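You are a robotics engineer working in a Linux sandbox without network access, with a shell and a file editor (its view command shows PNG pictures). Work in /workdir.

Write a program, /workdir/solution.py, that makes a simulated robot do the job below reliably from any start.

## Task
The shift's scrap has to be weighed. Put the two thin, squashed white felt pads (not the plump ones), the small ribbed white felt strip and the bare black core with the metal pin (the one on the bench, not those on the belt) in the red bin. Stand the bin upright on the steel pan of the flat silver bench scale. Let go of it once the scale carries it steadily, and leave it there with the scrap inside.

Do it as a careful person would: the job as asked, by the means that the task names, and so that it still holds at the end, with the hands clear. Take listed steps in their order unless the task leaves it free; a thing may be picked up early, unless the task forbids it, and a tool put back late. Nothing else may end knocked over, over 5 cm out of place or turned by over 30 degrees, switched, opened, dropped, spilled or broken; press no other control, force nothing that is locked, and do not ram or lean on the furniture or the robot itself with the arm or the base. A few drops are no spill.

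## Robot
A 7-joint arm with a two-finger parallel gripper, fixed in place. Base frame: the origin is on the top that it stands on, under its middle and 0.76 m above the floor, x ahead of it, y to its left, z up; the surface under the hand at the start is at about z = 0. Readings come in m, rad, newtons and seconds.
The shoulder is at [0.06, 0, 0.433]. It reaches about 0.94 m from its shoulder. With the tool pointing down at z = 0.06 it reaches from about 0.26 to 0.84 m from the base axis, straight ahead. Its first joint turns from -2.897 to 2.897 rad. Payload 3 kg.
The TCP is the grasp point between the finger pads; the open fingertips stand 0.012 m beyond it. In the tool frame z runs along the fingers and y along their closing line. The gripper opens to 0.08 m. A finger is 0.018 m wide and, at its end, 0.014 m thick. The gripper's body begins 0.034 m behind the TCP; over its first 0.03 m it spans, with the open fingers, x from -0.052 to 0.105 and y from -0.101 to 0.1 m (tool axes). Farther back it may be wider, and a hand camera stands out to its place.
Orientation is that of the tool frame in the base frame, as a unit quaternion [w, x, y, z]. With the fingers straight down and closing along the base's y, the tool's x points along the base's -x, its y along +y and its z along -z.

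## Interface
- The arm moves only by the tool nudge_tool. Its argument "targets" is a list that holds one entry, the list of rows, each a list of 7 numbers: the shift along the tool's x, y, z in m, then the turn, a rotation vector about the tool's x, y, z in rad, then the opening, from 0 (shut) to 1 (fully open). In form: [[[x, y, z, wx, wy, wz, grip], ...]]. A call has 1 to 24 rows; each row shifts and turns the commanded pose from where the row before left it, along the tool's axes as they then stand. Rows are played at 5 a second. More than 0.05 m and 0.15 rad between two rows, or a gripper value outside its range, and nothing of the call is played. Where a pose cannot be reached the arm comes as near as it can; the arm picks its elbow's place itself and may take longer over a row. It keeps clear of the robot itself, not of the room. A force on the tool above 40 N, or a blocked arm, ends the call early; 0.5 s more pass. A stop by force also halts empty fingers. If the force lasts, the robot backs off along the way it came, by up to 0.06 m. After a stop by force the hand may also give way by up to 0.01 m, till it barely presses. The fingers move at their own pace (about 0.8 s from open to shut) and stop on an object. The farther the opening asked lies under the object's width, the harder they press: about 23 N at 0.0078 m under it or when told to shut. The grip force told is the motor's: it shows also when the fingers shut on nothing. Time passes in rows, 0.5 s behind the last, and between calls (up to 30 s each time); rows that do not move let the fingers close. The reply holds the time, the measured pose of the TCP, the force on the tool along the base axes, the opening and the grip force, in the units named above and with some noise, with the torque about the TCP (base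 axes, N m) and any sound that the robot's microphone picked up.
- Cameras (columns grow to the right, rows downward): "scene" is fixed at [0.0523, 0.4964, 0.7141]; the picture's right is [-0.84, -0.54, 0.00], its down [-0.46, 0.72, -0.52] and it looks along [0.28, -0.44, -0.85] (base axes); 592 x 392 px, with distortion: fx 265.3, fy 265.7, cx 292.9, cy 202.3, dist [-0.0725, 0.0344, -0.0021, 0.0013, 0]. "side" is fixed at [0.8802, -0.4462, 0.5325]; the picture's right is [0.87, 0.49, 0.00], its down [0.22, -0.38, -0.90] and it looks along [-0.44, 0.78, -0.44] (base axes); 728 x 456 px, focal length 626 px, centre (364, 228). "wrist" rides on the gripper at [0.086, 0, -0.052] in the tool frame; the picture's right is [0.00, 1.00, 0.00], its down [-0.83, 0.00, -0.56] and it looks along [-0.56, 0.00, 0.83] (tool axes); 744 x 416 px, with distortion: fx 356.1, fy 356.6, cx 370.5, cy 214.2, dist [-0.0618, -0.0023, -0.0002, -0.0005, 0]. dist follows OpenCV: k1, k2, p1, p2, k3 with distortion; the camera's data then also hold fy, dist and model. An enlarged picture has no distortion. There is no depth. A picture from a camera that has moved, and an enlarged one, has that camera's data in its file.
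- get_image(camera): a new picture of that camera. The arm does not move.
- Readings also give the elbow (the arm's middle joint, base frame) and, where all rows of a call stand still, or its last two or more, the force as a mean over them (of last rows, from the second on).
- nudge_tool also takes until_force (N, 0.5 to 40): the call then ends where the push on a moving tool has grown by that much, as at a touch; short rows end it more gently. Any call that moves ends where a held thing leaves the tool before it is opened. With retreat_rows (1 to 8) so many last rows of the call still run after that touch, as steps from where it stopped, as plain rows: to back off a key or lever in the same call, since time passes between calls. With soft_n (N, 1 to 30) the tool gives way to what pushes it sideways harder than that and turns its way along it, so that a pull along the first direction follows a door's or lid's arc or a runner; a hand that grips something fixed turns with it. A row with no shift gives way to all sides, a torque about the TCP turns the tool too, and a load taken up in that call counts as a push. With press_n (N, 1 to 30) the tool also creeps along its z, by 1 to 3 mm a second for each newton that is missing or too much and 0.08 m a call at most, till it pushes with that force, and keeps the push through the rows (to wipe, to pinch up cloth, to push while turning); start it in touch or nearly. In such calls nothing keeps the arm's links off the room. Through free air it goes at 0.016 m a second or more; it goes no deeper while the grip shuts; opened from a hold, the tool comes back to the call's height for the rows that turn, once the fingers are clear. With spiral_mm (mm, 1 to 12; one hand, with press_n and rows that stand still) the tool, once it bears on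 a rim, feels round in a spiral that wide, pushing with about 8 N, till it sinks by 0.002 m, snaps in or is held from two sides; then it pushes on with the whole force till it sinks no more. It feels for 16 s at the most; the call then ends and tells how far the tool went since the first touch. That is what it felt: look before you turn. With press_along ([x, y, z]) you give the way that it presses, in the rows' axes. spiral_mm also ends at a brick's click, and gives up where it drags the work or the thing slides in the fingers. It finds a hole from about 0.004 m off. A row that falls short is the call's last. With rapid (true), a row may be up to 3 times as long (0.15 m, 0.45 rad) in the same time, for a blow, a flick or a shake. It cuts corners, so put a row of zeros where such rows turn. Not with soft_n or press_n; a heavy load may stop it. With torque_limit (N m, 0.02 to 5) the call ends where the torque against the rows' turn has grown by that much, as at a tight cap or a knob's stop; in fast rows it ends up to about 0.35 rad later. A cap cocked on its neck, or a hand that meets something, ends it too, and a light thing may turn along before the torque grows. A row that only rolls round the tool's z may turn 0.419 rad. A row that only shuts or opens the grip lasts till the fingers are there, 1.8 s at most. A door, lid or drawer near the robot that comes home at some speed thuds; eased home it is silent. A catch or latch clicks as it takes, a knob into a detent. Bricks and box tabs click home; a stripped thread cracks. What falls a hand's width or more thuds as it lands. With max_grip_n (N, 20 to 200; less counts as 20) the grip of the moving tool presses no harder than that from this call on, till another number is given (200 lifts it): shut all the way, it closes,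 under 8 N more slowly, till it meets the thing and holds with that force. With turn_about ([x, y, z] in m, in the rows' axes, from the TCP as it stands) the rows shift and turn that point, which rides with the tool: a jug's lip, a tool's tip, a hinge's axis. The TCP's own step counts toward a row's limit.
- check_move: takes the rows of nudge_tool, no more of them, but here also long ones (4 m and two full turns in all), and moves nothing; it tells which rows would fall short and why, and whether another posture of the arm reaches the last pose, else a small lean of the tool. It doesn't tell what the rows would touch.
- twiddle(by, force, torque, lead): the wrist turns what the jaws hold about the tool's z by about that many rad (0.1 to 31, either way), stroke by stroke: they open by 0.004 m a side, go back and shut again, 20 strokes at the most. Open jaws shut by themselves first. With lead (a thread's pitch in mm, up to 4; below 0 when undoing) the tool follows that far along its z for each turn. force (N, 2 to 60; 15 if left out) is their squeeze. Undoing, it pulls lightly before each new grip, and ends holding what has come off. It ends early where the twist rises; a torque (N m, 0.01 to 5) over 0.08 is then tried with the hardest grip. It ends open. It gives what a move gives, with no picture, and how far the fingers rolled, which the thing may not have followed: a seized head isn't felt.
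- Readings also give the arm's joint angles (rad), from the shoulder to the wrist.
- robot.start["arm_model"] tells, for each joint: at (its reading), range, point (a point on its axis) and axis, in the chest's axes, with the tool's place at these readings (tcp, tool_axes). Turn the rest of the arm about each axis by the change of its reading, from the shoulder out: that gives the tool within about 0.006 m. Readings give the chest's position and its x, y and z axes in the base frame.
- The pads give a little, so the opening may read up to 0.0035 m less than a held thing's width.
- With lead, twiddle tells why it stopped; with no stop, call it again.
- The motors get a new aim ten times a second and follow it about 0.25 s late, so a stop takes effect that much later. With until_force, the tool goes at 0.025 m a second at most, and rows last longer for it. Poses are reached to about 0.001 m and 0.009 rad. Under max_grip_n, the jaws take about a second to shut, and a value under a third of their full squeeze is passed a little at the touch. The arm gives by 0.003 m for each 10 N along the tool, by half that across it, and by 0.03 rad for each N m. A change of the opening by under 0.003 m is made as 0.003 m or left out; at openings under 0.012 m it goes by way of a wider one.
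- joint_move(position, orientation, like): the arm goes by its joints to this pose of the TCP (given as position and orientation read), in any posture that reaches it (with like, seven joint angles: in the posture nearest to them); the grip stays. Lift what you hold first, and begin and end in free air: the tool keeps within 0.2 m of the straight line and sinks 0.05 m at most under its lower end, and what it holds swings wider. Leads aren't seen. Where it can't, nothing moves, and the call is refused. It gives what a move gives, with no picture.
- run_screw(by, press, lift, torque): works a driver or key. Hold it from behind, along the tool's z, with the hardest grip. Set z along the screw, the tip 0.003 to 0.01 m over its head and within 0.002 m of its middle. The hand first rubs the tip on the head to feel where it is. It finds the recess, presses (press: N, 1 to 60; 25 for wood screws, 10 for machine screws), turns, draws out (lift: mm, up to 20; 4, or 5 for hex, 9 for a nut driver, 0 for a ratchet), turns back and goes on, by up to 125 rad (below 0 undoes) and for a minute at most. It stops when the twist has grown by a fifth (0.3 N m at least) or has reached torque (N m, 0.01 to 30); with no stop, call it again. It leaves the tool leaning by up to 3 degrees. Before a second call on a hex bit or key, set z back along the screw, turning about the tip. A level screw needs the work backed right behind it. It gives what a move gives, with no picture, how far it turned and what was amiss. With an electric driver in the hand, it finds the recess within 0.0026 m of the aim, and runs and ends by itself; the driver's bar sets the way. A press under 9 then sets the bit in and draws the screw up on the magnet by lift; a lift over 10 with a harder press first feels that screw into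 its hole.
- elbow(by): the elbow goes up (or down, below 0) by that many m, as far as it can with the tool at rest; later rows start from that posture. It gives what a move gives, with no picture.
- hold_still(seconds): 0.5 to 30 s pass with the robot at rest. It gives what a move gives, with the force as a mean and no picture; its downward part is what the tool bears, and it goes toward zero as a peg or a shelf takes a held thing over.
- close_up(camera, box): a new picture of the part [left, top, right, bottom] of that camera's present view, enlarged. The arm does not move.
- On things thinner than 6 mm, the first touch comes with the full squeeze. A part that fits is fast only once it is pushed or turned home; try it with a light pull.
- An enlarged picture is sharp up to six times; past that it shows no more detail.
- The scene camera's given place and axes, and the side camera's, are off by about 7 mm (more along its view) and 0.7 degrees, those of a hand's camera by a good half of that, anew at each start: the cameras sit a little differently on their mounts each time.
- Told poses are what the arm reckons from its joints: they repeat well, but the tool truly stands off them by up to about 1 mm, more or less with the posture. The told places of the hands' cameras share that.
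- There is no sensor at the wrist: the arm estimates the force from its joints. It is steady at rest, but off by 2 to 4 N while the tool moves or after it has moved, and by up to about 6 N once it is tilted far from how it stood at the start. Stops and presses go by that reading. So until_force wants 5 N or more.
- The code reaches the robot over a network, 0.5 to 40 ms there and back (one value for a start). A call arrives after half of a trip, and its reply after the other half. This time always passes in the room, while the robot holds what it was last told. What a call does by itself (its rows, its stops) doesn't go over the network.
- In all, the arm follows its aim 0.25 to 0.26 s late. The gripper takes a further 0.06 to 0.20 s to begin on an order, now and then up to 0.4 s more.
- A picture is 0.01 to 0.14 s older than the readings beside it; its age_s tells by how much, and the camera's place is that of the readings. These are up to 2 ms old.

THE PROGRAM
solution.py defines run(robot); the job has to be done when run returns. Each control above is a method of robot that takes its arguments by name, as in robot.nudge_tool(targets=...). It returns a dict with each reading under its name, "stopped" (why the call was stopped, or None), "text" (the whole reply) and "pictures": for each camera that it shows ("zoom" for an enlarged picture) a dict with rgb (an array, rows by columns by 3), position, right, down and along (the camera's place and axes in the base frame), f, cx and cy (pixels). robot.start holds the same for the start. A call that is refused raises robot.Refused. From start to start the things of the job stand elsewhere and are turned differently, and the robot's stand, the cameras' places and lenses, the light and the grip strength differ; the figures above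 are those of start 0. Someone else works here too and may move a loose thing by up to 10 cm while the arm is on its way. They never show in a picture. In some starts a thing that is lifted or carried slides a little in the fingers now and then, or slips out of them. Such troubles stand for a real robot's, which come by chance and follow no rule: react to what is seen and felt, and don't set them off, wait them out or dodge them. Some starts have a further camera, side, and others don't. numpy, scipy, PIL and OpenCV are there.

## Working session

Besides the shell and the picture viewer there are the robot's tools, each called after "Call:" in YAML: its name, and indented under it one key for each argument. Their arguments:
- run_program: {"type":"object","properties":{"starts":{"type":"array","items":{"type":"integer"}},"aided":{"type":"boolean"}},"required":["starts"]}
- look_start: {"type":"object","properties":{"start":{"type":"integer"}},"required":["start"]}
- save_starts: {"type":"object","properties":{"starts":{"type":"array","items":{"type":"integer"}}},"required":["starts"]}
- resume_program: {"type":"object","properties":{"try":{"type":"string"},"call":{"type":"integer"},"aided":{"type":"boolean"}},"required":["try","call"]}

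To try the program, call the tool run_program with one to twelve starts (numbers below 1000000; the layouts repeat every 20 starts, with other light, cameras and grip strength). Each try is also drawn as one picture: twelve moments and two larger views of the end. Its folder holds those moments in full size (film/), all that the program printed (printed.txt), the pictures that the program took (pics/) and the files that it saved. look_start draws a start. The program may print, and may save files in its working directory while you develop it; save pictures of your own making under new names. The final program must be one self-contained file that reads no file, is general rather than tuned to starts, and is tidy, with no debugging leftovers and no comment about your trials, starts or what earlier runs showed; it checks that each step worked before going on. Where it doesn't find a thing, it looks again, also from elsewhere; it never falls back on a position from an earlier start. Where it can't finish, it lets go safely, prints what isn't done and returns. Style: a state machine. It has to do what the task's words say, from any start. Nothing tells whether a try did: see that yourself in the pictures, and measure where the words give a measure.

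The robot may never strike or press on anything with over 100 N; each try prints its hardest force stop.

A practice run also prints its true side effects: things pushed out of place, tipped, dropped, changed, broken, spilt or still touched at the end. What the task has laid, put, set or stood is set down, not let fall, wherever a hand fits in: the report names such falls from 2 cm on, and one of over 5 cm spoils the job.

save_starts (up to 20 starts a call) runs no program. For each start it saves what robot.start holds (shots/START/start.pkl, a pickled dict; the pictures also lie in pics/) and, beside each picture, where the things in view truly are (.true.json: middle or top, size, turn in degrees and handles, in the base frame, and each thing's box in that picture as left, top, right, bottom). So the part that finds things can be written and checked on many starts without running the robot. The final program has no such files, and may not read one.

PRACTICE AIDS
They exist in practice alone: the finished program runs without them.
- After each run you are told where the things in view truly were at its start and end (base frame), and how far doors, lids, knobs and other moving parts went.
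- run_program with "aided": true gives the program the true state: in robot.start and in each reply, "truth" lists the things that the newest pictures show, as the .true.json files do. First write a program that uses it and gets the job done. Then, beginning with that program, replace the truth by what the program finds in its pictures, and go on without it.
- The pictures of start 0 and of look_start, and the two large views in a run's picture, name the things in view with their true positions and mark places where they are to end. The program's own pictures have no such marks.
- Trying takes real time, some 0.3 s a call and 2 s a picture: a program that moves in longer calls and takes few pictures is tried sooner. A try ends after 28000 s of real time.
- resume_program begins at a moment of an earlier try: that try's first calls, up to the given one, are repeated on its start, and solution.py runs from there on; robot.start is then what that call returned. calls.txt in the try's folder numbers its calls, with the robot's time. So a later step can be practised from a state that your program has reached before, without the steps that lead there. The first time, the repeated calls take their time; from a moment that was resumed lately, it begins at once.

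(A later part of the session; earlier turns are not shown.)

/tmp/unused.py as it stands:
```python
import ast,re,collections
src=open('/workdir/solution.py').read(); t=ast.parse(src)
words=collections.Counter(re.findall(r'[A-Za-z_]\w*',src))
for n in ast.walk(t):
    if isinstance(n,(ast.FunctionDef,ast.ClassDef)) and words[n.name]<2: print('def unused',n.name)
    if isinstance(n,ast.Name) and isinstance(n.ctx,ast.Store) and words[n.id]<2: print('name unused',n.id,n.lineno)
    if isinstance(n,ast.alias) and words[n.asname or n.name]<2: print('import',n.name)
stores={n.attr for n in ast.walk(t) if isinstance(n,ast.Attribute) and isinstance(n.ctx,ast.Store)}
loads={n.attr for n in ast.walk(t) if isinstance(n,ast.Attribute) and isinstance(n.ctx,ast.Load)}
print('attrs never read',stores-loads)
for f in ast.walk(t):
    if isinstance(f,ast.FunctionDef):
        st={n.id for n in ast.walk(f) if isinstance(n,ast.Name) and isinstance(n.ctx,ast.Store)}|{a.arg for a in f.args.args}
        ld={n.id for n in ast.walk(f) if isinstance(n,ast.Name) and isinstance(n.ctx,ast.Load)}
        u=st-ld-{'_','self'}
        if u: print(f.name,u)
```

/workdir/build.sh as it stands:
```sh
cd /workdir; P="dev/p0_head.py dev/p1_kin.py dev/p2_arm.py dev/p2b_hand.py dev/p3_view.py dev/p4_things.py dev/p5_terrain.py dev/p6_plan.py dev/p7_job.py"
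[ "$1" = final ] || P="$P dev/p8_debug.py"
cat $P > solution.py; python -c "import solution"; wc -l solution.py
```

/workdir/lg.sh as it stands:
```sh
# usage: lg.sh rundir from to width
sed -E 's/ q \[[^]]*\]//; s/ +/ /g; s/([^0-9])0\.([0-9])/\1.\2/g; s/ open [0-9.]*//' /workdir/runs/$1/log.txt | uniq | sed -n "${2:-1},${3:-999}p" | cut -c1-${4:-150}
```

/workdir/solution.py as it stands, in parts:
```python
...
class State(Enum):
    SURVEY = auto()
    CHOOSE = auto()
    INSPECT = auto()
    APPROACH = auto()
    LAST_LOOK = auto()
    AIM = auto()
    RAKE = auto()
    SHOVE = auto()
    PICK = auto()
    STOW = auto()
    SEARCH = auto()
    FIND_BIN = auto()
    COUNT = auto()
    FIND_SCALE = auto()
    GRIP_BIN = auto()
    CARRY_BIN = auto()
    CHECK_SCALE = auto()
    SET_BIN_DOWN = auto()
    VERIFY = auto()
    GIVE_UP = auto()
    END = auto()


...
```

Call:
run_program:
  starts: [200,204,205,206,207,208,210,212,215,218]

```text
start 200: the program ran to its end; ended at 200 s after 147 calls; force stops 0; side effects: none; picture: runs/045_start200/film.png
truly, at the start (base frame, m): crushed pad middle [0.816, 0.338, 0.006], turned -10.0 degrees; reject bin middle [0.322, 0.265, 0.043], turned -153.0 degrees; crushed pad middle [0.689, 0.359, 0.006], turned -2.0 degrees; ribbed felt strip middle [0.558, 0.601, 0.005], turned -135.0 degrees; core with a torn wire middle [0.552, 0.481, 0.009], turned -135.0 degrees; bench scale pan top [0.614, 0.164, 0.018], turned -135.0 degrees; bench scale tare button middle [0.501, 0.199, 0.019], slid to -0.0 (shut 0.0, open 0.002); wick sleeve middle [0.428, 0.031, 0.012], turned -79.0 degrees; bench scale middle [0.601, 0.177, 0.009], turned -135.0 degrees; wick sleeve middle [0.433, 0.027, 0.013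], turned -82.0 degrees; wick sleeve middle [0.416, 0.017, 0.017], turned 3.0 degrees; wick sleeve middle [0.441, 0.027, 0.009], turned -74.0 degrees; wick sleeve middle [0.416, 0.013, 0.013], turned -52.0 degrees
truly, at the end (base frame, m): crushed pad middle [0.572, 0.139, 0.027], turned -69.0 degrees; reject bin middle [0.611, 0.166, 0.061], turned 135.0 degrees; crushed pad middle [0.609, 0.107, 0.027], turned -48.0 degrees; ribbed felt strip middle [0.646, 0.204, 0.026], turned 114.0 degrees; core with a torn wire middle [0.626, 0.215, 0.031], turned 50.0 degrees; bench scale pan top [0.614, 0.164, 0.018], turned -135.0 degrees; bench scale middle [0.601, 0.177, 0.009], turned -135.0 degrees; bench scale tare button middle [0.501, 0.199, 0.019], slid to -0.0 (shut 0.0, open 0.002); wick sleeve middle [0.472, 0.015, 0.005], turned -133.0 degrees; wick sleeve middle [0.497, -0.007, 0.005], turned -131.0 degrees; wick sleeve middle [0.469, 0.012, 0.005], turned -133.0 degrees; wick sleeve middle [0.512, -0.02, 0.005], turned -132.0 degrees; wick sleeve middle [0.463, 0.006, 0.009], turned -155.0 degrees; wick sleeve middle [0.441, 0.027, 0.009], turned -74.0 degrees; wick sleeve middle [0.487, -0.014, 0.009], turned -57.0 degrees; wick sleeve middle [0.445, 0.023, 0.008], turned -72.0 degrees
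truly, parts that move: bench scale tare button slides from 0 (shut) to 2 (open) mm: -0 at the start, -0 to -0 on the way, -0 at the end; test key slides from 0 (shut) to 5 (open) mm: -0 at the start, -0 to -0 on the way, -0 at the end; tester power switch turns from 0 (shut) to 90 (open) degrees: 90 at the start, 90 to 90 on the way, 90 at the end; emergency stop slides from 0 (shut) to 9 (open) mm: -0 at the start, -0 to -0 on the way, -0 at the end; call lamp switch turns from 0 (shut) to 90 (open) degrees: 0 at the start, 0 to 0 on the way, 0 at the end; bench lamp switch turns from 0 (shut) to 90 (open) degrees: 90 at the start, 90 to 90 on the way, 90 at the end

start 204: the program ran to its end; ended at 295 s after 223 calls; force stops 0; side effects: none; picture: runs/045_start204/film.png
truly, at the start (base frame, m): crushed pad middle [0.781, 0.302, 0.006], turned -10.0 degrees; reject bin middle [0.342, 0.296, 0.043], turned 84.0 degrees; crushed pad middle [0.653, 0.324, 0.006], turned -2.0 degrees; ribbed felt strip middle [0.523, 0.566, 0.005], turned -135.0 degrees; core with a torn wire middle [0.516, 0.445, 0.009], turned -135.0 degrees; bench scale pan top [0.578, 0.129, 0.018], turned -135.0 degrees; bench scale tare button middle [0.466, 0.163, 0.019], slid to -0.0 (shut 0.0, open 0.002); bench scale middle [0.566, 0.142, 0.009], turned -135.0 degrees; wick sleeve middle [0.393, -0.004, 0.012], turned -79.0 degrees; wick sleeve middle [0.397, -0.008, 0.013], turned -82.0 degrees; wick sleeve middle [0.409, -0.012, 0.008], turned -72.0 degrees; wick sleeve middle [0.411, -0.017, 0.009], turned -72.0 degrees; wick sleeve middle [0.414, -0.021, 0.007], turned -70.0 degrees; wick sleeve middle [0.428, -0.029, 0.009], turned -155.0 degrees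; wick sleeve middle [0.419, -0.033, 0.014], turned -117.0 degrees; wick sleeve middle [0.391, -0.024, 0.013], turned -37.0 degrees
truly, at the end (base frame, m): crushed pad middle [0.574, 0.196, 0.027], turned 131.0 degrees; reject bin middle [0.574, 0.13, 0.061], turned -45.0 degrees; crushed pad middle [0.545, 0.093, 0.027], turned -18.0 degrees; ribbed felt strip middle [0.612, 0.168, 0.026], turned 114.0 degrees; core with a torn wire middle [0.594, 0.17, 0.035], turned 65.0 degrees; bench scale pan top [0.578, 0.129, 0.018], turned -135.0 degrees; bench scale middle [0.566, 0.142, 0.009], turned -135.0 degrees; vaporiser core middle [0.818, -0.051, 0.006], turned -24.0 degrees; finished core middle [0.908, 0.043, 0.006], turned 132.0 degrees; fitted pad middle [0.92, 0.053, 0.007], turned 132.0 degrees; bench scale tare button middle [0.466, 0.163, 0.019], slid to -0.0 (shut 0.0, open 0.002); wick sleeve middle [0.546, -0.143, 0.005], turned -129.0 degrees; wick sleeve middle [0.515, -0.124, 0.005], turned -136.0 degrees; wick sleeve middle [0.493, -0.103, 0.005], turned -31.0 degrees; wick sleeve middle [0.543, -0.147, 0.005], turned -129.0 degrees; wick sleeve middle [0.465, -0.073, 0.008], turned -90.0 degrees
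truly, parts that move: bench scale tare button slides from 0 (shut) to 2 (open) mm: -0 at the start, -0 to -0 on the way, -0 at the end; test key slides from 0 (shut) to 5 (open) mm: -0 at the start, -0 to -0 on the way, -0 at the end; tester power switch turns from 0 (shut) to 90 (open) degrees: 90 at the start, 90 to 90 on the way, 90 at the end; emergency stop slides from 0 (shut) to 9 (open) mm: -0 at the start, -0 to -0 on the way, -0 at the end; call lamp switch turns from 0 (shut) to 90 (open) degrees: 0 at the start, 0 to 0 on the way, 0 at the end; bench lamp switch turns from 0 (shut) to 90 (open) degrees: 90 at the start, 90 to 90 on the way, 90 at the end

start 205: the program ran to its end; ended at 267 s after 188 calls; force stops 0; side effects: none; picture: runs/045_start205/film.png
truly, at the start (base frame, m): crushed pad middle [0.746, 0.337, 0.006], turned -10.0 degrees; reject bin middle [0.25, 0.259, 0.043], turned -150.0 degrees; crushed pad middle [0.618, 0.359, 0.006], turned -2.0 degrees; ribbed felt strip middle [0.488, 0.601, 0.005], turned -135.0 degrees; core with a torn wire middle [0.481, 0.481, 0.009], turned -135.0 degrees; bench scale pan top [0.543, 0.164, 0.018], turned -135.0 degrees; bench scale tare button middle [0.431, 0.199, 0.019], slid to -0.0 (shut 0.0, open 0.002); bench scale middle [0.53, 0.177, 0.009], turned -135.0 degrees; wick sleeve middle [0.362, 0.027, 0.013], turned -82.0 degrees; wick sleeve middle [0.374, 0.023, 0.008], turned -72.0 degrees; wick sleeve middle [0.376, 0.018, 0.009], turned -72.0 degrees; wick sleeve middle [0.379, 0.014, 0.007], turned -70.0 degrees; wick sleeve middle [0.384, 0.002, 0.014], turned -117.0 degrees; wick sleeve middle [0.393, 0.006, 0.009], turned -155.0 degrees; wick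 sleeve middle [0.388, 0.006, 0.007], turned -157.0 degrees; wick sleeve middle [0.395, 0.007, 0.005], turned -138.0 degrees
truly, at the end (base frame, m): crushed pad middle [0.506, 0.134, 0.027], turned 112.0 degrees; reject bin middle [0.541, 0.166, 0.061], turned 135.0 degrees; crushed pad middle [0.576, 0.2, 0.027], turned -66.0 degrees; ribbed felt strip middle [0.531, 0.222, 0.026], turned 164.0 degrees; core with a torn wire middle [0.5, 0.126, 0.042], turned -122.0 degrees; bench scale pan top [0.543, 0.164, 0.018], turned -135.0 degrees; bench scale middle [0.53, 0.177, 0.009], turned -135.0 degrees; finished core middle [0.873, 0.078, 0.006], turned 132.0 degrees; fitted pad middle [0.884, 0.088, 0.007], turned 132.0 degrees; vaporiser core middle [0.782, -0.016, 0.006], turned -24.0 degrees; bench scale tare button middle [0.431, 0.199, 0.019], slid to -0.0 (shut 0.0, open 0.002)
truly, parts that move: bench scale tare button slides from 0 (shut) to 2 (open) mm: -0 at the start, -0 to -0 on the way, -0 at the end; test key slides from 0 (shut) to 5 (open) mm: -0 at the start, -0 to -0 on the way, -0 at the end; tester power switch turns from 0 (shut) to 90 (open) degrees: 90 at the start, 90 to 90 on the way, 90 at the end; call lamp switch turns from 0 (shut) to 90 (open) degrees: 0 at the start, 0 to 0 on the way, 0 at the end; emergency stop slides from 0 (shut) to 9 (open) mm: -0 at the start, -0 to -0 on the way, -0 at the end; bench lamp switch turns from 0 (shut) to 90 (open) degrees: 90 at the start, 90 to 90 on the way, 90 at the end

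start 206: the program ran to its end; ended at 242 s after 181 calls; force stops 0; side effects: none; picture: runs/045_start206/film.png
truly, at the start (base frame, m): crushed pad middle [0.389, -0.334, 0.006], turned 35.0 degrees; reject bin middle [-0.01, -0.845, 0.043], turned 148.0 degrees; crushed pad middle [0.283, -0.409, 0.006], turned 43.0 degrees; ribbed felt strip middle [0.02, -0.33, 0.005], turned -90.0 degrees; core with a torn wire middle [0.1, -0.42, 0.009], turned -90.0 degrees; bench scale pan top [0.368, -0.6, 0.018], turned -90.0 degrees
truly, at the end (base frame, m): crushed pad middle [0.37, -0.639, 0.028], turned 27.0 degrees; reject bin middle [0.364, -0.592, 0.061], turned 179.0 degrees; crushed pad middle [0.367, -0.54, 0.027], turned 158.0 degrees; ribbed felt strip middle [0.327, -0.561, 0.026], turned -62.0 degrees; core with a torn wire middle [0.334, -0.657, 0.031], turned -73.0 degrees; bench scale pan top [0.368, -0.6, 0.018], turned -90.0 degrees; bench scale middle [0.35, -0.6, 0.009], turned -90.0 degrees; bench scale tare button middle [0.264, -0.655, 0.019], slid to -0.0 (shut 0.0, open 0.002); wick sleeve middle [0.373, -0.806, 0.005], turned -88.0 degrees; wick sleeve middle [0.406, -0.803, 0.005], turned -86.0 degrees; wick sleeve middle [0.427, -0.802, 0.005], turned -87.0 degrees; wick sleeve middle [0.373, -0.81, 0.005], turned -88.0 degrees; wick sleeve middle [0.373, -0.818, 0.009], turned -110.0 degrees; wick sleeve middle [0.404, -0.815, 0.009], turned -12.0 degrees; wick sleeve middle [0.343, -0.819, 0.009], turned -29.0 degrees; wick sleeve middle [0.419, -0.815, 0.009], turned -14.0 degrees
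truly, parts that move: tester power switch turns from 0 (shut) to 90 (open) degrees: 90 at the start, 90 to 90 on the way, 90 at the end; test key slides from 0 (shut) to 5 (open) mm: -0 at the start, -0 to -0 on the way, -0 at the end; call lamp switch turns from 0 (shut) to 90 (open) degrees: 0 at the start, 0 to 0 on the way, 0 at the end; bench scale tare button slides from 0 (shut) to 2 (open) mm: -0 at the start, -0 to -0 on the way, -0 at the end; emergency stop slides from 0 (shut) to 9 (open) mm: -0 at the start, -0 to -0 on the way, -0 at the end; bench lamp switch turns from 0 (shut) to 90 (open) degrees: 90 at the start, 90 to 90 on the way, 90 at the end

start 207: the program ran to its end; ended at 257 s after 185 calls; force stops 0; side effects: none; picture: runs/045_start207/film.png
truly, at the start (base frame, m): crushed pad middle [0.389, -0.234, 0.006], turned 35.0 degrees; reject bin middle [0.101, -0.754, 0.043], turned -57.0 degrees; crushed pad middle [0.283, -0.309, 0.006], turned 43.0 degrees; ribbed felt strip middle [0.02, -0.23, 0.005], turned -90.0 degrees; core with a torn wire middle [0.1, -0.32, 0.009], turned -90.0 degrees; bench scale pan top [0.368, -0.5, 0.018], turned -90.0 degrees; bench scale tare button middle [0.264, -0.555, 0.019], slid to -0.0 (shut 0.0, open 0.002)
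truly, at the end (base frame, m): crushed pad middle [0.371, -0.551, 0.027], turned 158.0 degrees; reject bin middle [0.37, -0.5, 0.061], turned 0.0 degrees; crushed pad middle [0.371, -0.451, 0.028], turned -22.0 degrees; ribbed felt strip middle [0.406, -0.549, 0.026], turned -2.0 degrees; core with a torn wire middle [0.375, -0.45, 0.042], turned -117.0 degrees; bench scale pan top [0.368, -0.5, 0.018], turned -90.0 degrees; bench scale tare button middle [0.264, -0.555, 0.019], slid to -0.0 (shut 0.0, open 0.002); bench scale middle [0.35, -0.5, 0.009], turned -90.0 degrees; wick sleeve middle [0.324, -0.714, 0.009], turned -67.0 degrees; wick sleeve middle [0.325, -0.721, 0.009], turned -41.0 degrees; wick sleeve middle [0.331, -0.726, 0.012], turned -34.0 degrees; wick sleeve middle [0.337, -0.725, 0.013], turned -37.0 degrees; wick sleeve middle [0.33, -0.722, 0.009], turned -39.0 degrees; wick sleeve middle [0.343, -0.719, 0.009], turned -29.0 degrees; wick sleeve middle [0.332, -0.744, 0.017], turned 48.0 degrees; wick sleeve middle [0.348, -0.719, 0.008], turned -27.0 degrees
truly, parts that move: bench scale tare button slides from 0 (shut) to 2 (open) mm: -0 at the start, -0 to -0 on the way, -0 at the end; tester power switch turns from 0 (shut) to 90 (open) degrees: 90 at the start, 90 to 90 on the way, 90 at the end; test key slides from 0 (shut) to 5 (open) mm: -0 at the start, -0 to -0 on the way, -0 at the end; call lamp switch turns from 0 (shut) to 90 (open) degrees: 0 at the start, 0 to 0 on the way, 0 at the end; emergency stop slides from 0 (shut) to 9 (open) mm: -0 at the start, -0 to -0 on the way, -0 at the end; bench lamp switch turns from 0 (shut) to 90 (open) degrees: 90 at the start, 90 to 90 on the way, 90 at the end

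start 208: the program ran to its end; ended at 206 s after 153 calls; force stops 0; side effects: none; picture: runs/045_start208/film.png
truly, at the start (base frame, m): crushed pad middle [0.816, 0.338, 0.006], turned -10.0 degrees; reject bin middle [0.342, 0.44, 0.043], turned -156.0 degrees; crushed pad middle [0.689, 0.359, 0.006], turned -2.0 degrees; ribbed felt strip middle [0.558, 0.601, 0.005], turned -135.0 degrees; core with a torn wire middle [0.552, 0.481, 0.009], turned -135.0 degrees; bench scale pan top [0.614, 0.164, 0.018], turned -135.0 degrees
truly, at the end (base frame, m): crushed pad middle [0.574, 0.142, 0.027], turned -71.0 degrees; reject bin middle [0.612, 0.166, 0.061], turned 135.0 degrees; crushed pad middle [0.649, 0.203, 0.027], turned -66.0 degrees; ribbed felt strip middle [0.606, 0.216, 0.026], turned 163.0 degrees; core with a torn wire middle [0.556, 0.128, 0.04], turned -113.0 degrees; bench scale pan top [0.614, 0.164, 0.018], turned -135.0 degrees; bench scale middle [0.601, 0.177, 0.009], turned -135.0 degrees; bench scale tare button middle [0.501, 0.199, 0.019], slid to -0.0 (shut 0.0, open 0.002); wick sleeve middle [0.472, 0.015, 0.005], turned -133.0 degrees; wick sleeve middle [0.497, -0.007, 0.005], turned -131.0 degrees; wick sleeve middle [0.469, 0.012, 0.005], turned -133.0 degrees; wick sleeve middle [0.512, -0.02, 0.005], turned -132.0 degrees; wick sleeve middle [0.463, 0.006, 0.009], turned -155.0 degrees; wick sleeve middle [0.441, 0.027, 0.009], turned -74.0 degrees; wick sleeve middle [0.487, -0.014, 0.009], turned -57.0 degrees; wick sleeve middle [0.445, 0.023, 0.008], turned -72.0 degrees
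truly, parts that move: bench scale tare button slides from 0 (shut) to 2 (open) mm: -0 at the start, -0 to -0 on the way, -0 at the end; tester power switch turns from 0 (shut) to 90 (open) degrees: 90 at the start, 90 to 90 on the way, 90 at the end; test key slides from 0 (shut) to 5 (open) mm: -0 at the start, -0 to -0 on the way, -0 at the end; call lamp switch turns from 0 (shut) to 90 (open) degrees: 0 at the start, 0 to 0 on the way, 0 at the end; emergency stop slides from 0 (shut) to 9 (open) mm: -0 at the start, -0 to -0 on the way, -0 at the end; bench lamp switch turns from 0 (shut) to 90 (open) degrees: 90 at the start, 90 to 90 on the way, 90 at the end

start 210: the program ran to its end; ended at 239 s after 181 calls; force stops 0; side effects: none; picture: runs/045_start210/film.png
truly, at the start (base frame, m): crushed pad middle [0.746, 0.338, 0.006], turned -10.0 degrees; reject bin middle [0.252, 0.442, 0.043], turned 49.0 degrees; crushed pad middle [0.618, 0.359, 0.006], turned -2.0 degrees; ribbed felt strip middle [0.488, 0.601, 0.005], turned -135.0 degrees; core with a torn wire middle [0.481, 0.481, 0.009], turned -135.0 degrees; bench scale pan top [0.543, 0.164, 0.018], turned -135.0 degrees; bench scale tare button middle [0.431, 0.199, 0.019], slid to -0.0 (shut 0.0, open 0.002); bench scale middle [0.53, 0.177, 0.009], turned -135.0 degrees; wick sleeve middle [0.357, 0.031, 0.012], turned -79.0 degrees; wick sleeve middle [0.362, 0.027, 0.013], turned -82.0 degrees; wick sleeve middle [0.345, 0.017, 0.017], turned 3.0 degrees; wick sleeve middle [0.374, 0.023, 0.008], turned -72.0 degrees; wick sleeve middle [0.376, 0.018, 0.009], turned -72.0 degrees; wick sleeve middle [0.341, 0.024, 0.009], turned 32.0 degrees; wick sleeve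 middle [0.338, 0.019, 0.013], turned 10.0 degrees; wick sleeve middle [0.356, 0.012, 0.013], turned -37.0 degrees
truly, at the end (base frame, m): crushed pad middle [0.576, 0.2, 0.027], turned 114.0 degrees; reject bin middle [0.539, 0.163, 0.061], turned -45.0 degrees; crushed pad middle [0.5, 0.128, 0.027], turned -67.0 degrees; ribbed felt strip middle [0.535, 0.217, 0.026], turned -106.0 degrees; core with a torn wire middle [0.52, 0.114, 0.032], turned -135.0 degrees; bench scale pan top [0.543, 0.164, 0.018], turned -135.0 degrees; bench scale middle [0.53, 0.177, 0.009], turned -135.0 degrees; bench scale tare button middle [0.431, 0.199, 0.019], slid to -0.0 (shut 0.0, open 0.002); wick sleeve middle [0.393, 0.006, 0.009], turned -155.0 degrees; wick sleeve middle [0.416, -0.014, 0.009], turned -57.0 degrees; wick sleeve middle [0.374, 0.023, 0.008], turned -72.0 degrees; wick sleeve middle [0.384, 0.002, 0.014], turned -117.0 degrees; wick sleeve middle [0.362, 0.027, 0.013], turned -82.0 degrees; wick sleeve middle [0.419, -0.018, 0.009], turned -55.0 degrees; wick sleeve middle [0.427, -0.024, 0.009], turned -59.0 degrees; wick sleeve middle [0.376, 0.018, 0.009], turned -72.0 degrees
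truly, parts that move: bench scale tare button slides from 0 (shut) to 2 (open) mm: -0 at the start, -0 to -0 on the way, -0 at the end; test key slides from 0 (shut) to 5 (open) mm: -0 at the start, -0 to -0 on the way, -0 at the end; tester power switch turns from 0 (shut) to 90 (open) degrees: 90 at the start, 90 to 90 on the way, 90 at the end; emergency stop slides from 0 (shut) to 9 (open) mm: -0 at the start, -0 to -0 on the way, -0 at the end; call lamp switch turns from 0 (shut) to 90 (open) degrees: 0 at the start, 0 to 0 on the way, 0 at the end

start 212: the program ran to its end; ended at 219 s after 168 calls; force stops 0; side effects: none; picture: runs/045_start212/film.png
truly, at the start (base frame, m): crushed pad middle [0.816, -0.339, 0.006], turned -55.0 degrees; reject bin middle [0.512, -0.056, 0.043], turned 179.0 degrees; crushed pad middle [0.741, -0.234, 0.006], turned -47.0 degrees; ribbed felt strip middle [0.82, 0.03, 0.005], turned 180.0 degrees; core with a torn wire middle [0.73, -0.051, 0.009], turned 180.0 degrees; bench scale pan top [0.55, -0.318, 0.018], turned 180.0 degrees; bench scale tare button middle [0.495, -0.214, 0.019], slid to -0.0 (shut 0.0, open 0.002)
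truly, at the end (base frame, m): crushed pad middle [0.496, -0.351, 0.027], turned -91.0 degrees; reject bin middle [0.544, -0.315, 0.061], turned 90.0 degrees; crushed pad middle [0.491, -0.309, 0.027], turned 65.0 degrees; ribbed felt strip middle [0.597, -0.313, 0.026], turned 69.0 degrees; core with a torn wire middle [0.593, -0.283, 0.03], turned 0.0 degrees; bench scale pan top [0.55, -0.318, 0.018], turned 180.0 degrees; bench scale middle [0.55, -0.3, 0.009], turned 180.0 degrees; bench scale tare button middle [0.495, -0.214, 0.019], slid to -0.0 (shut 0.0, open 0.002); wick sleeve middle [0.348, -0.377, 0.005], turned -177.0 degrees; wick sleeve middle [0.332, -0.324, 0.009], turned 160.0 degrees; wick sleeve middle [0.335, -0.354, 0.009], turned -102.0 degrees; wick sleeve middle [0.323, -0.32, 0.014], turned -163.0 degrees; wick sleeve middle [0.331, -0.298, 0.008], turned -117.0 degrees; wick sleeve middle [0.335, -0.369, 0.009], turned -104.0 degrees; wick sleeve middle [0.334, -0.359, 0.009], turned -100.0 degrees; wick sleeve middle [0.325, -0.287, 0.013], turned -127.0 degrees
truly, parts that move: bench scale tare button slides from 0 (shut) to 2 (open) mm: -0 at the start, -0 to -0 on the way, -0 at the end; test key slides from 0 (shut) to 5 (open) mm: -0 at the start, -0 to -0 on the way, -0 at the end; tester power switch turns from 0 (shut) to 90 (open) degrees: 90 at the start, 90 to 90 on the way, 90 at the end; emergency stop slides from 0 (shut) to 9 (open) mm: -0 at the start, -0 to -0 on the way, -0 at the end; call lamp switch turns from 0 (shut) to 90 (open) degrees: 0 at the start, 0 to 0 on the way, 0 at the end; bench lamp switch turns from 0 (shut) to 90 (open) degrees: 90 at the start, 90 to 90 on the way, 90 at the end

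start 215: the program ran to its end; ended at 209 s after 148 calls; force stops 0; side effects: none; picture: runs/045_start215/film.png
truly, at the start (base frame, m): crushed pad middle [0.816, 0.338, 0.006], turned -10.0 degrees; reject bin middle [0.271, 0.291, 0.043], turned -125.0 degrees; crushed pad middle [0.689, 0.359, 0.006], turned -2.0 degrees; ribbed felt strip middle [0.558, 0.601, 0.005], turned -135.0 degrees; core with a torn wire middle [0.552, 0.481, 0.009], turned -135.0 degrees; bench scale pan top [0.614, 0.164, 0.018], turned -135.0 degrees; bench scale tare button middle [0.501, 0.199, 0.019], slid to -0.0 (shut 0.0, open 0.002); bench scale middle [0.601, 0.177, 0.009], turned -135.0 degrees; wick sleeve middle [0.433, 0.027, 0.013], turned -82.0 degrees; wick sleeve middle [0.416, 0.017, 0.017], turned 3.0 degrees
truly, at the end (base frame, m): crushed pad middle [0.608, 0.106, 0.027], turned -44.0 degrees; reject bin middle [0.612, 0.166, 0.061], turned 135.0 degrees; crushed pad middle [0.574, 0.129, 0.027], turned 113.0 degrees; ribbed felt strip middle [0.648, 0.2, 0.026], turned -155.0 degrees; core with a torn wire middle [0.628, 0.21, 0.031], turned 46.0 degrees; bench scale pan top [0.614, 0.164, 0.018], turned -135.0 degrees; bench scale middle [0.601, 0.177, 0.009], turned -135.0 degrees; bench scale tare button middle [0.501, 0.199, 0.019], slid to -0.0 (shut 0.0, open 0.002); wick sleeve middle [0.463, 0.006, 0.009], turned -155.0 degrees; wick sleeve middle [0.487, -0.014, 0.009], turned -57.0 degrees; wick sleeve middle [0.445, 0.023, 0.008], turned -72.0 degrees; wick sleeve middle [0.433, 0.027, 0.013], turned -82.0 degrees; wick sleeve middle [0.454, 0.002, 0.014], turned -117.0 degrees; wick sleeve middle [0.49,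 -0.018, 0.009], turned -55.0 degrees; wick sleeve middle [0.498, -0.024, 0.009], turned -59.0 degrees; wick sleeve middle [0.446, 0.018, 0.009], turned -72.0 degrees
truly, parts that move: bench scale tare button slides from 0 (shut) to 2 (open) mm: -0 at the start, -0 to -0 on the way, -0 at the end; test key slides from 0 (shut) to 5 (open) mm: -0 at the start, -0 to -0 on the way, -0 at the end; tester power switch turns from 0 (shut) to 90 (open) degrees: 90 at the start, 90 to 90 on the way, 90 at the end; emergency stop slides from 0 (shut) to 9 (open) mm: -0 at the start, -0 to -0 on the way, -0 at the end; call lamp switch turns from 0 (shut) to 90 (open) degrees: 0 at the start, 0 to 0 on the way, 0 at the end; bench lamp switch turns from 0 (shut) to 90 (open) degrees: 90 at the start, 90 to 90 on the way, 90 at the end

start 218: the program ran to its end; ended at 254 s after 173 calls; force stops 0; side effects: none; picture: runs/045_start218/film.png
truly, at the start (base frame, m): crushed pad middle [0.337, -0.816, 0.006], turned -100.0 degrees; reject bin middle [0.202, -0.261, 0.043], turned 134.0 degrees; crushed pad middle [0.359, -0.689, 0.006], turned -92.0 degrees; ribbed felt strip middle [0.601, -0.559, 0.005], turned 135.0 degrees; core with a torn wire middle [0.481, -0.552, 0.009], turned 135.0 degrees; bench scale pan top [0.164, -0.614, 0.018], turned 135.0 degrees
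truly, at the end (base frame, m): crushed pad middle [0.225, -0.619, 0.027], turned 45.0 degrees; reject bin middle [0.166, -0.613, 0.061], turned 45.0 degrees; crushed pad middle [0.127, -0.582, 0.027], turned -107.0 degrees; ribbed felt strip middle [0.205, -0.646, 0.026], turned 23.0 degrees; core with a torn wire middle [0.147, -0.563, 0.031], turned -68.0 degrees; bench scale pan top [0.164, -0.614, 0.018], turned 135.0 degrees; bench scale middle [0.177, -0.601, 0.009], turned 135.0 degrees; bench scale tare button middle [0.199, -0.501, 0.019], slid to -0.0 (shut 0.0, open 0.002); wick sleeve middle [0.006, -0.463, 0.009], turned 115.0 degrees; wick sleeve middle [-0.014, -0.487, 0.009], turned -147.0 degrees; wick sleeve middle [-0.024, -0.498, 0.009], turned -149.0 degrees; wick sleeve middle [-0.018, -0.49, 0.009], turned -145.0 degrees; wick sleeve middle [0.002, -0.454, 0.014], turned 153.0 degrees; wick sleeve middle [0.023, -0.445, 0.008], turned -162.0 degrees; wick sleeve middle [0.027, -0.433, 0.013], turned -172.0 degrees; wick sleeve middle [0.007, -0.466, 0.005], turned 132.0 degrees
truly, parts that move: bench scale tare button slides from 0 (shut) to 2 (open) mm: -0 at the start, -0 to -0 on the way, -0 at the end; test key slides from 0 (shut) to 5 (open) mm: -0 at the start, -0 to -0 on the way, -0 at the end; tester power switch turns from 0 (shut) to 90 (open) degrees: 90 at the start, 90 to 90 on the way, 90 at the end; emergency stop slides from 0 (shut) to 9 (open) mm: -0 at the start, -0 to -0 on the way, -0 at the end; call lamp switch turns from 0 (shut) to 90 (open) degrees: 0 at the start, 0 to 0 on the way, 0 at the end
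```

```bash
cd /workdir; sh build.sh final; cp solution.py dev/final_v2.py; for d in runs/045*; do echo "== $(basename $d): $(grep '^ *[0-9.]* [A-Z]' $d/log.txt | awk '{print $2}' | sed 's/SURVEY/Su/;s/CHOOSE/./;s/INSPECT/i/;s/APPROACH/a/;s/LAST_LOOK/l/;s/AIM/m/;s/PICK/p/;s/STOW/s/;s/SEARCH/SE/;s/FIND_BIN/FB/;s/COUNT/c/;s/FIND_SCALE/fs/;s/GRIP_BIN/g/;s/CARRY_BIN/k/;s/CHECK_SCALE/h/;s/SET_BIN_DOWN/d/;s/VERIFY/v/' | tr '\n' ' ' | sed 's/\. i a l m p s/OK/g')"; sh lg.sh $(basename $d) | grep -E "stop |short|failed|cannot|False|pinch no" | grep -v "the force on the tool changed" | cut -c1-110 | head -5; cat $d/printed.txt; done
```

```text
1854 solution.py
== 045_start200: Su OK OK OK OK . c fs g k h d v c 
== 045_start204: Su OK . i a l m a l m p s FB s OK . i a l m p SE . i a g k d FB OK . c fs g k h d v c 
 37.3 stop stopped in row 1: the held thing left the tool; the commanded pose is [0. 0. .001]
 76.1 stop stopped in row 1: the held thing left the tool; the commanded pose is [ 0. -.001 0. ]
 80.3 stop stopped in row 5: the held thing left the tool; the commanded pose is [ .225 .045 -.074]
 80.3 travel failed 8 ((.7822 [[.383 .298 .155 1.908 .175 .314] [.383 .298 .035 1.908 .175 .314]]))
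 113.6 stop stopped in row 1: the held thing left the tool; the commanded pose is [-0. -0. -.001]
== 045_start205: Su . i a l m p SE OK OK OK OK . c fs g k h d v c 
 39.4 pinch no .0247 .0248 .0000 3.2s
 42.8 pinch no .0212 .0209 .0000 3.4s
 46.1 pinch no .0177 .0180 .0000 3.3s
 143.4 stop stopped in row 1: the held thing left the tool; the commanded pose is [-0. 0. 0.]
== 045_start206: Su . g k d FB . i a l m a l m p s OK . i a l m a l m p s OK . c fs g k h d v c 
== 045_start207: Su OK OK OK OK SE OK . c fs g k h d v c 
 114.3 stop stopped in row 1: the held thing left the tool; the commanded pose is [ 0. .001 -0. ]
 156.3 stop stopped in row 9: the held thing left the tool; the commanded pose is [-.059 .223 -.053]
 156.3 travel failed 8 ((1.6432 [[ .139 -.731 .155 4.937 .175 -.349] [ .139 -.731 .036 4.937 .175 -.349]]))
 159.6 pinch no .0175 .0175 .1000 3.3s
== 045_start208: Su OK OK OK FB s OK . c fs g k h d v c 
 37.8 stop stopped in row 1: the held thing left the tool; the commanded pose is [ 0. -0. -0.]
 74.4 stop stopped in row 1: the held thing left the tool; the commanded pose is [ 0. -0. 0.]
 109.7 stop stopped in row 1: the held thing left the tool; the commanded pose is [ .258 .148 -.131]
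 109.7 travel failed 8 ((.9021 [[ .3 .452 .155 .938 .175 -.349] [ .3 .452 .036 .938 .175 -.349]]))
== 045_start210: Su . i a l m p SE OK FB s OK OK OK . c fs g k h d v c 
 37.5 pinch no .0250 .0250 .1000 2.9s
 40.7 pinch no .0215 .0211 .1000 3.2s
 43.9 pinch no .0180 .0180 .1000 3.2s
 74.8 stop stopped in row 13: the held thing left the tool; the commanded pose is [ 0. -0. -0.]
 74.8 travel failed 8 ((.5094 [[ .283 .411 .155 3.656 .175 -.349] [ .283 .411 .035 3.656 .175 -.349]]))
== 045_start212: Su OK OK OK OK . c fs g k FB . c fs g k h d v c 
 37.8 stop stopped in row 1: the held thing left the tool; the commanded pose is [-0. -0. -0.]
 107.8 stop stopped in row 1: the held thing left the tool; the commanded pose is [ 0. -.001 0. ]
 175.6 stop stopped in row 9: the held thing left the tool; the commanded pose is [ .129 .163 -.002]
 175.6 travel failed 1 ((0 [[ .621 -.346 .119 6.284 0. 0. ] [ .551 -.389 .077 6.284 0. 0. ]]))
== 045_start215: Su . i a l m a l m p s OK OK OK . c fs g k h d v c 
 42.4 stop stopped in row 1: the held thing left the tool; the commanded pose is [-0. -0. -.001]
 115.5 stop stopped in row 1: the held thing left the tool; the commanded pose is [-0. 0. -0.]
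== 045_start218: Su OK OK . i a l m RAKE i a l m RAKE i a l m p s OK . c fs g k h d v c 
 75.9 stop stopped in row 1: the held thing left the tool; the commanded pose is [-.001 -0. -.001]
```

```bash
cd /workdir && wc -l solution.py && cmp solution.py dev/final_v2.py && awk 'length>120' solution.py | wc -l; python /tmp/unused.py 2>&1 | head -30; grep -n -i -E "debug|log\.txt|open\(|truth|imwrite|start [0-9]|trial|earlier run" solution.py | head -20
```

```text
1854 solution.py
0
def unused choose
def unused inspect
def unused approach
def unused last_look
def unused rake
def unused pick
def unused stow
def unused search
def unused grip_bin
def unused carry_bin
def unused check_scale
def unused set_bin_down
def unused verify
def unused give_up
attrs never read set()
```

```bash
cd /workdir && sed -n 1,330p solution.py
```

```text
"""Put the shift's scrap in the red bin, then stand the bin on the bench scale.

The job is a state machine (class Job).  Everything is found in pictures of the
wrist camera; the fixed cameras only tell in which direction to begin looking.
A pose is (x, y, z, yaw, pitch, roll): with all angles zero the fingers point
straight down, and a positive pitch raises the wrist camera.
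"""
import functools
import itertools
from dataclasses import dataclass, replace
from enum import Enum, auto

import cv2
import numpy as np
from scipy.optimize import least_squares
from scipy.spatial.transform import Rotation


# ---------------------------------------------------------------- geometry

FINGERS_DOWN = np.diag([-1.0, 1.0, -1.0])
FULL_OPENING = 0.08


def wrap(angle, period=2 * np.pi):
    return (angle + period / 2) % period - period / 2


def heading(angle):
    return np.stack([np.cos(angle), np.sin(angle)], axis=-1)


def turn_matrix(angle):
    return np.array([[np.cos(angle), -np.sin(angle)], [np.sin(angle), np.cos(angle)]])


def tool_axes(poses):
    """The tool's rotation matrix for one pose or for each of many."""
    angles = np.asarray(poses, float)[..., 3:] * [-1, 1, 1]
    return FINGERS_DOWN @ Rotation.from_euler("ZYX", angles).as_matrix()


def pose_from(position, axes):
    angles = Rotation.from_matrix(FINGERS_DOWN @ axes).as_euler("ZYX")
    return np.r_[position, angles * [-1, 1, 1]]


def shifted(pose, offset):
    return np.asarray(pose, float) + np.r_[offset, 0, 0, 0]


def raised(pose, height):
    """The same pose with the tool at that height."""
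    return shifted(pose, [0, 0, height - pose[2]])


def rotation_about(axis, angles):
    return Rotation.from_rotvec(np.outer(angles, axis)).as_matrix()


class Kinematics:
    """The arm's joints, as the robot describes them at the start."""

    EASY_POSTURE = np.array([0.0, 0.4, 0.0, 1.9, 0.0, 0.84, 0.0])
    STRAIGHT_ELBOW = 0.58
    LIMIT_MARGIN = 0.06

    def __init__(self, start):
        model = start["arm_model"]
        chest, axes = np.array(start["chest position"]), np.array(start["chest axes"])
        self.zero = np.array(model["at"])
        self.points = chest + np.array(model["point"]) @ axes
        self.axes = np.array(model["axis"]) @ axes
        self.axes /= np.linalg.norm(self.axes, axis=1, keepdims=True)
        self.tcp = chest + np.array(model["tcp"]) @ axes
        self.tool = (np.array(model["tool_axes"]) @ axes).T
        limits = np.array(model["range"])
        self.low, self.high = limits[:, 0] + self.LIMIT_MARGIN, limits[:, 1] - self.LIMIT_MARGIN
        self.low[3] = self.STRAIGHT_ELBOW
        self.shoulder = self.points[1]

    def polar(self, xy):
        """Bearing and distance of points from the first joint's axis."""
        offset = np.asarray(xy)[..., :2] - self.shoulder[:2]
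        return np.arctan2(offset[..., 1], offset[..., 0]), np.linalg.norm(offset, axis=-1)

    def at(self, bearing, distance):
        return self.shoulder[:2] + np.asarray(distance)[..., None] * heading(bearing)

    def twist(self, poses):
        """About where the last joint stands at these poses, within its range."""
        middle = (self.low[6] + self.high[6]) / 2
        return middle + wrap(self.polar(poses)[0] - poses[..., 3] - middle)

    def forward(self, joints):
        """Joint points, joint axes, TCP and tool axes for each row of joint angles."""
        turn, shift = np.tile(np.eye(3), (len(joints), 1, 1)), np.zeros((len(joints), 3))
        points, axes = [], []
        for point, axis, angles in zip(self.points, self.axes, (joints - self.zero).T):
            points.append(turn @ point + shift)
            axes.append(turn @ axis)
            turn = turn @ rotation_about(axis, angles)
            shift = points[-1] - turn @ point
        return np.stack(points, 1), np.stack(axes, 1), turn @ self.tcp + shift, turn @ self.tool

    def inverse(self, poses):
        """Joint angles with the elbow up for each pose, and whether they reach it."""
        poses = np.atleast_2d(poses)
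        goal_axes = tool_axes(poses)
        easy = np.tile(self.EASY_POSTURE, (len(poses), 1))
        easy[:, 0], easy[:, 6] = self.polar(poses)[0], self.twist(poses)
        joints = np.clip(easy, self.low, self.high)
        for pull in [1e-3] * 12 + [1e-4] * 6 + [0.0] * 14:
            points, axes, tcp, tool = self.forward(joints)
            off_angle = Rotation.from_matrix(goal_axes @ tool.transpose(0, 2, 1)).as_rotvec()
            error = np.concatenate([poses[:, :3] - tcp, 0.2 * off_angle], axis=1)
            columns = np.concatenate([np.cross(axes, tcp[:, None] - points), 0.2 * axes], axis=2)
            spring = pull * np.array([0, 0, 1, 0, 0.3, 0, 0])
            slope = (columns @ error[..., None])[..., 0] + spring * (easy - joints)
            pinned = ((joints <= self.low) & (slope < 0)) | ((joints >= self.high) & (slope > 0))
            stiffness = (spring + pull + 2e-5 + 1e3 * pinned)[..., None] * np.eye(7)
            step = np.linalg.solve(columns @ columns.transpose(0, 2, 1) + stiffness, slope[..., None])[..., 0]
            step /= np.maximum(1, np.abs(step).max(axis=1, keepdims=True) / 0.4)
            joints = np.clip(joints + step, self.low, self.high)
        return joints, np.linalg.norm(error, axis=1) < 6e-4

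    def strain(self, joints):
        """How awkward postures are: near the joints' limits, or with the elbow swung out."""
        room = np.minimum(joints - self.low, self.high - joints)
        return (np.maximum(0, 1 - room / 0.35) ** 2).sum(axis=1) + 0.5 * joints[:, 2] ** 2 + 0.1 * joints[:, 4] ** 2

    def arc(self, start, end, count=16):
        """Poses from one to the other, swung round the base with the wrist kept within its range."""
        ends = np.array([start, end], float)
        bearing, distance = self.polar(ends)
        values = np.column_stack([bearing, distance, ends[:, 2], self.twist(ends), ends[:, 4:]])
        way = np.linspace(values[0], values[1], count)
        return np.column_stack([self.at(way[:, 0], way[:, 1]), way[:, 2], way[:, 0] - way[:, 3], way[:, 4:]])


def line(start, end, count=8):
    """Poses on the straight way from one to the other."""
    step = np.subtract(end, start)
    step[3:] = wrap(step[3:])
    return np.linspace(start, start + step, count)


# ---------------------------------------------------------------- moving

class Arm:
    """Plays ways of poses as rows, and keeps the last readings."""

    MAX_ROWS = 24

    def __init__(self, robot):
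        self.robot = robot
        self.readings = robot.start
        self.grip = robot.start["opening"]
        self.pose = self.measured

    @property
    def measured(self):
        w, x, y, z = self.readings["orientation"]
        return pose_from(self.readings["position"], Rotation.from_quat([x, y, z, w]).as_matrix())

    @property
    def joints(self):
        return np.array(self.readings["joint angles"])

    @property
    def opening(self):
        return self.readings["opening"]

    @property
    def squeeze(self):
        return self.readings["grasp_force"]

    @property
    def contorted(self):
        """Whether the upper arm has rolled so far that the arm may get in its own way."""
        return abs(self.joints[2]) > 1.3

    def rows(self, poses):
        axes = tool_axes(poses)
        back = axes[:-1].transpose(0, 2, 1)
        shifts = (back @ np.diff(poses[:, :3], axis=0)[..., None])[..., 0]
        turns = Rotation.from_matrix(back @ axes[1:]).as_rotvec()
        grips = np.full(len(shifts), np.clip(self.grip / FULL_OPENING, 0, 1))
        return np.column_stack([shifts, turns, grips]).tolist()

    def settle(self, reply, aim):
        """Takes in a move's reply; tells whether the tool arrived."""
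        self.readings = reply
        miss = self.measured[:3] - aim[:3]
        askew = Rotation.from_matrix(tool_axes(aim).T @ tool_axes(self.measured)).magnitude()
        arrived = not reply["stopped"] and np.linalg.norm(miss) < 0.008 and askew < 0.03
        # Rows are steps from the commanded pose, so a miss beyond the arm's usual one would stay in all later moves.
        self.pose = shifted(aim, miss * (np.abs(miss) > 0.0015)) if arrived else self.measured
        return arrived

    def follow(self, way, pace=0.04, **options):
        """Moves along the way, at most `pace` m a row, easing in and out."""
        way = np.vstack([self.pose, way])
        way[:, 3:] = np.unwrap(way[:, 3:], axis=0)
        steps = np.diff(way, axis=0)
        lengths = np.maximum(np.linalg.norm(steps[:, :3], axis=1) / pace, np.linalg.norm(steps[:, 3:], axis=1) / 0.12)
        progress = np.r_[0, np.cumsum(lengths + 1e-9)]
        calls = int(np.ceil(progress[-1] / (self.MAX_ROWS - 3)))
        for begin, end in itertools.pairwise(np.linspace(0, progress[-1], calls + 1)):
            count = int(np.ceil(end - begin)) + (2 if end - begin > 1.5 else 0)
            speeds = np.minimum(3, np.minimum(np.arange(1, count + 1), np.arange(count, 0, -1)))
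            marks = begin + (end - begin) * np.cumsum(speeds) / speeds.sum()
            poses = np.column_stack([np.interp(marks, progress, column) for column in way.T])
            rows = self.rows(np.vstack([self.pose, poses]))
            if not self.settle(self.robot.nudge_tool(targets=[rows], **options), poses[-1]):
                return False
        return True

    def swing(self, pose, joints):
        """Goes by the joints to the pose, in the given posture."""
        x, y, z, w = Rotation.from_matrix(tool_axes(pose)).as_quat().tolist()
        try:
            reply = self.robot.joint_move(position=pose[:3].tolist(), orientation=[w, x, y, z], like=joints.tolist())
        except self.robot.Refused:
            return False
        return self.settle(reply, pose)

    def can_follow(self, way):
        """Asks the robot whether it reaches each of these poses in turn."""
        reply = self.robot.check_move(targets=[self.rows(np.vstack([self.pose, way]))])
        return "would fall short" not in reply

        self.grip = opening
        self.settle(self.robot.nudge_tool(targets=[self.rows(np.array([self.pose, self.pose]))]), self.pose)

    def pinch(self, opening):
        """Closes to that opening and lets the jaws come to rest; tells whether they bear on something."""
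        self.set_grip(max(opening, 0.0))
        openings = [np.inf]
        for _ in range(6):
            self.wait(0.5)
            openings.append(self.opening)
            if abs(openings[-1] - openings[-2]) < 0.00015:
                break
        return self.squeeze > 1.4 and self.opening > 0.003

    def close_on(self, width):
        """Closes only so far that the fingers bear on a thing that wide; felt pops out under a hard squeeze."""
        return any(self.pinch(width - under) for under in (0.005, 0.0085, 0.012))

    def raise_elbow(self):
        """Brings the elbow back up where it has swung out sideways."""
        sideways = heading(np.arctan2(self.pose[1], self.pose[0]) + np.pi / 2)
        if abs(sideways @ self.readings["elbow"][:2]) > 0.17 and not self.contorted:
            self.settle(self.robot.elbow(by=0.2), self.pose)

    def wait(self, seconds):
        self.readings = self.robot.hold_still(seconds=seconds)


# ---------------------------------------------------------------- the hand

def wire_frame(levels, spacing=0.008):
    """Points on the edges of a solid given by its cross-sections (x0, x1, y0, y1, z)."""
    rims = [np.array([[x0, y0, z], [x1, y0, z], [x1, y1, z], [x0, y1, z]]) for x0, x1, y0, y1, z in levels]
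    edges = [(rim[k - 1], rim[k]) for rim in rims for k in range(4)]
    edges += [pair for lower, upper in itertools.pairwise(rims) for pair in zip(lower, upper)]
    return np.vstack([np.linspace(a, b, int(np.linalg.norm(a - b) / spacing) + 2)[:-1] for a, b in edges])


FINGER = wire_frame([(-0.009, 0.009, 0.0, 0.014, 0.012), (-0.009, 0.009, 0.0, 0.014, -0.006),
                     (-0.0105, 0.0105, 0.012, 0.026, -0.034)], spacing=0.015)


def finger_solids(opening):
    """The two fingers in the tool's axes, at one opening or at each of many."""
    finger = FINGER + np.asarray(opening)[..., None, None] * [0, 0.5, 0]
    return [finger, finger * [1, -1, 1]]


CAMERA_PLACE = np.array([0.086, 0.0, -0.052])
CAMERA_TURN = Rotation.from_euler("y", -0.597).as_matrix()
HAND_BODY = np.vstack([
    wire_frame([(-0.016, 0.016, -0.097, 0.097, -0.034), (-0.02, 0.02, -0.101, 0.101, -0.041),
                (-0.028, 0.028, -0.098, 0.098, -0.085), (-0.031, 0.031, -0.095, 0.101, -0.105)]),
    wire_frame([(-0.052, -0.03, -0.016, 0.016, -0.046), (-0.052, -0.03, -0.016, 0.016, -0.087)]),
    wire_frame([(-0.013, 0.013, -0.013, 0.013, 0.0), (-0.013, 0.013, -0.013, 0.013, -0.026)]) @ CAMERA_TURN.T
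    + CAMERA_PLACE,
    np.linspace([0.08, 0.0, -0.06], [0.03, 0.0, -0.085], 8),
    wire_frame([(-0.04, 0.04, -0.09, 0.09, -0.11), (-0.04, 0.04, -0.09, 0.09, -0.145)], spacing=0.02)])


def in_base(points, poses):
    """Points of the tool's frame in the base frame, at one pose or at each of many."""
    return points @ np.swapaxes(tool_axes(poses), -1, -2) + np.asarray(poses)[..., None, :3]


def in_tool(points, poses):
    return (points - poses[..., None, :3]) @ tool_axes(poses)


# ---------------------------------------------------------------- pictures

def disc(radius):
    return cv2.getStructuringElement(cv2.MORPH_ELLIPSE, (2 * radius + 1, 2 * radius + 1))


def grown(mask, radius):
    return cv2.dilate(mask.astype(np.uint8), disc(radius)) > 0


def shrunk(mask, radius):
    return cv2.erode(mask.astype(np.uint8), disc(radius)) > 0


def opened(mask, radius):
    return grown(shrunk(mask, radius), radius)


def contours_of(mask, least_area=0):
    """The outer contours of a mask's patches as arrays of pixels, the largest first."""
    found, _ = cv2.findContours(mask.astype(np.uint8), cv2.RETR_EXTERNAL, cv2.CHAIN_APPROX_NONE)
    return [c[:, 0] for c in sorted(found, key=cv2.contourArea, reverse=True) if cv2.contourArea(c) >= least_area]


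def filled(shape, polygon):
    return cv2.fillPoly(np.zeros(shape, np.uint8), [np.round(polygon).astype(np.int32)], 1) > 0
```

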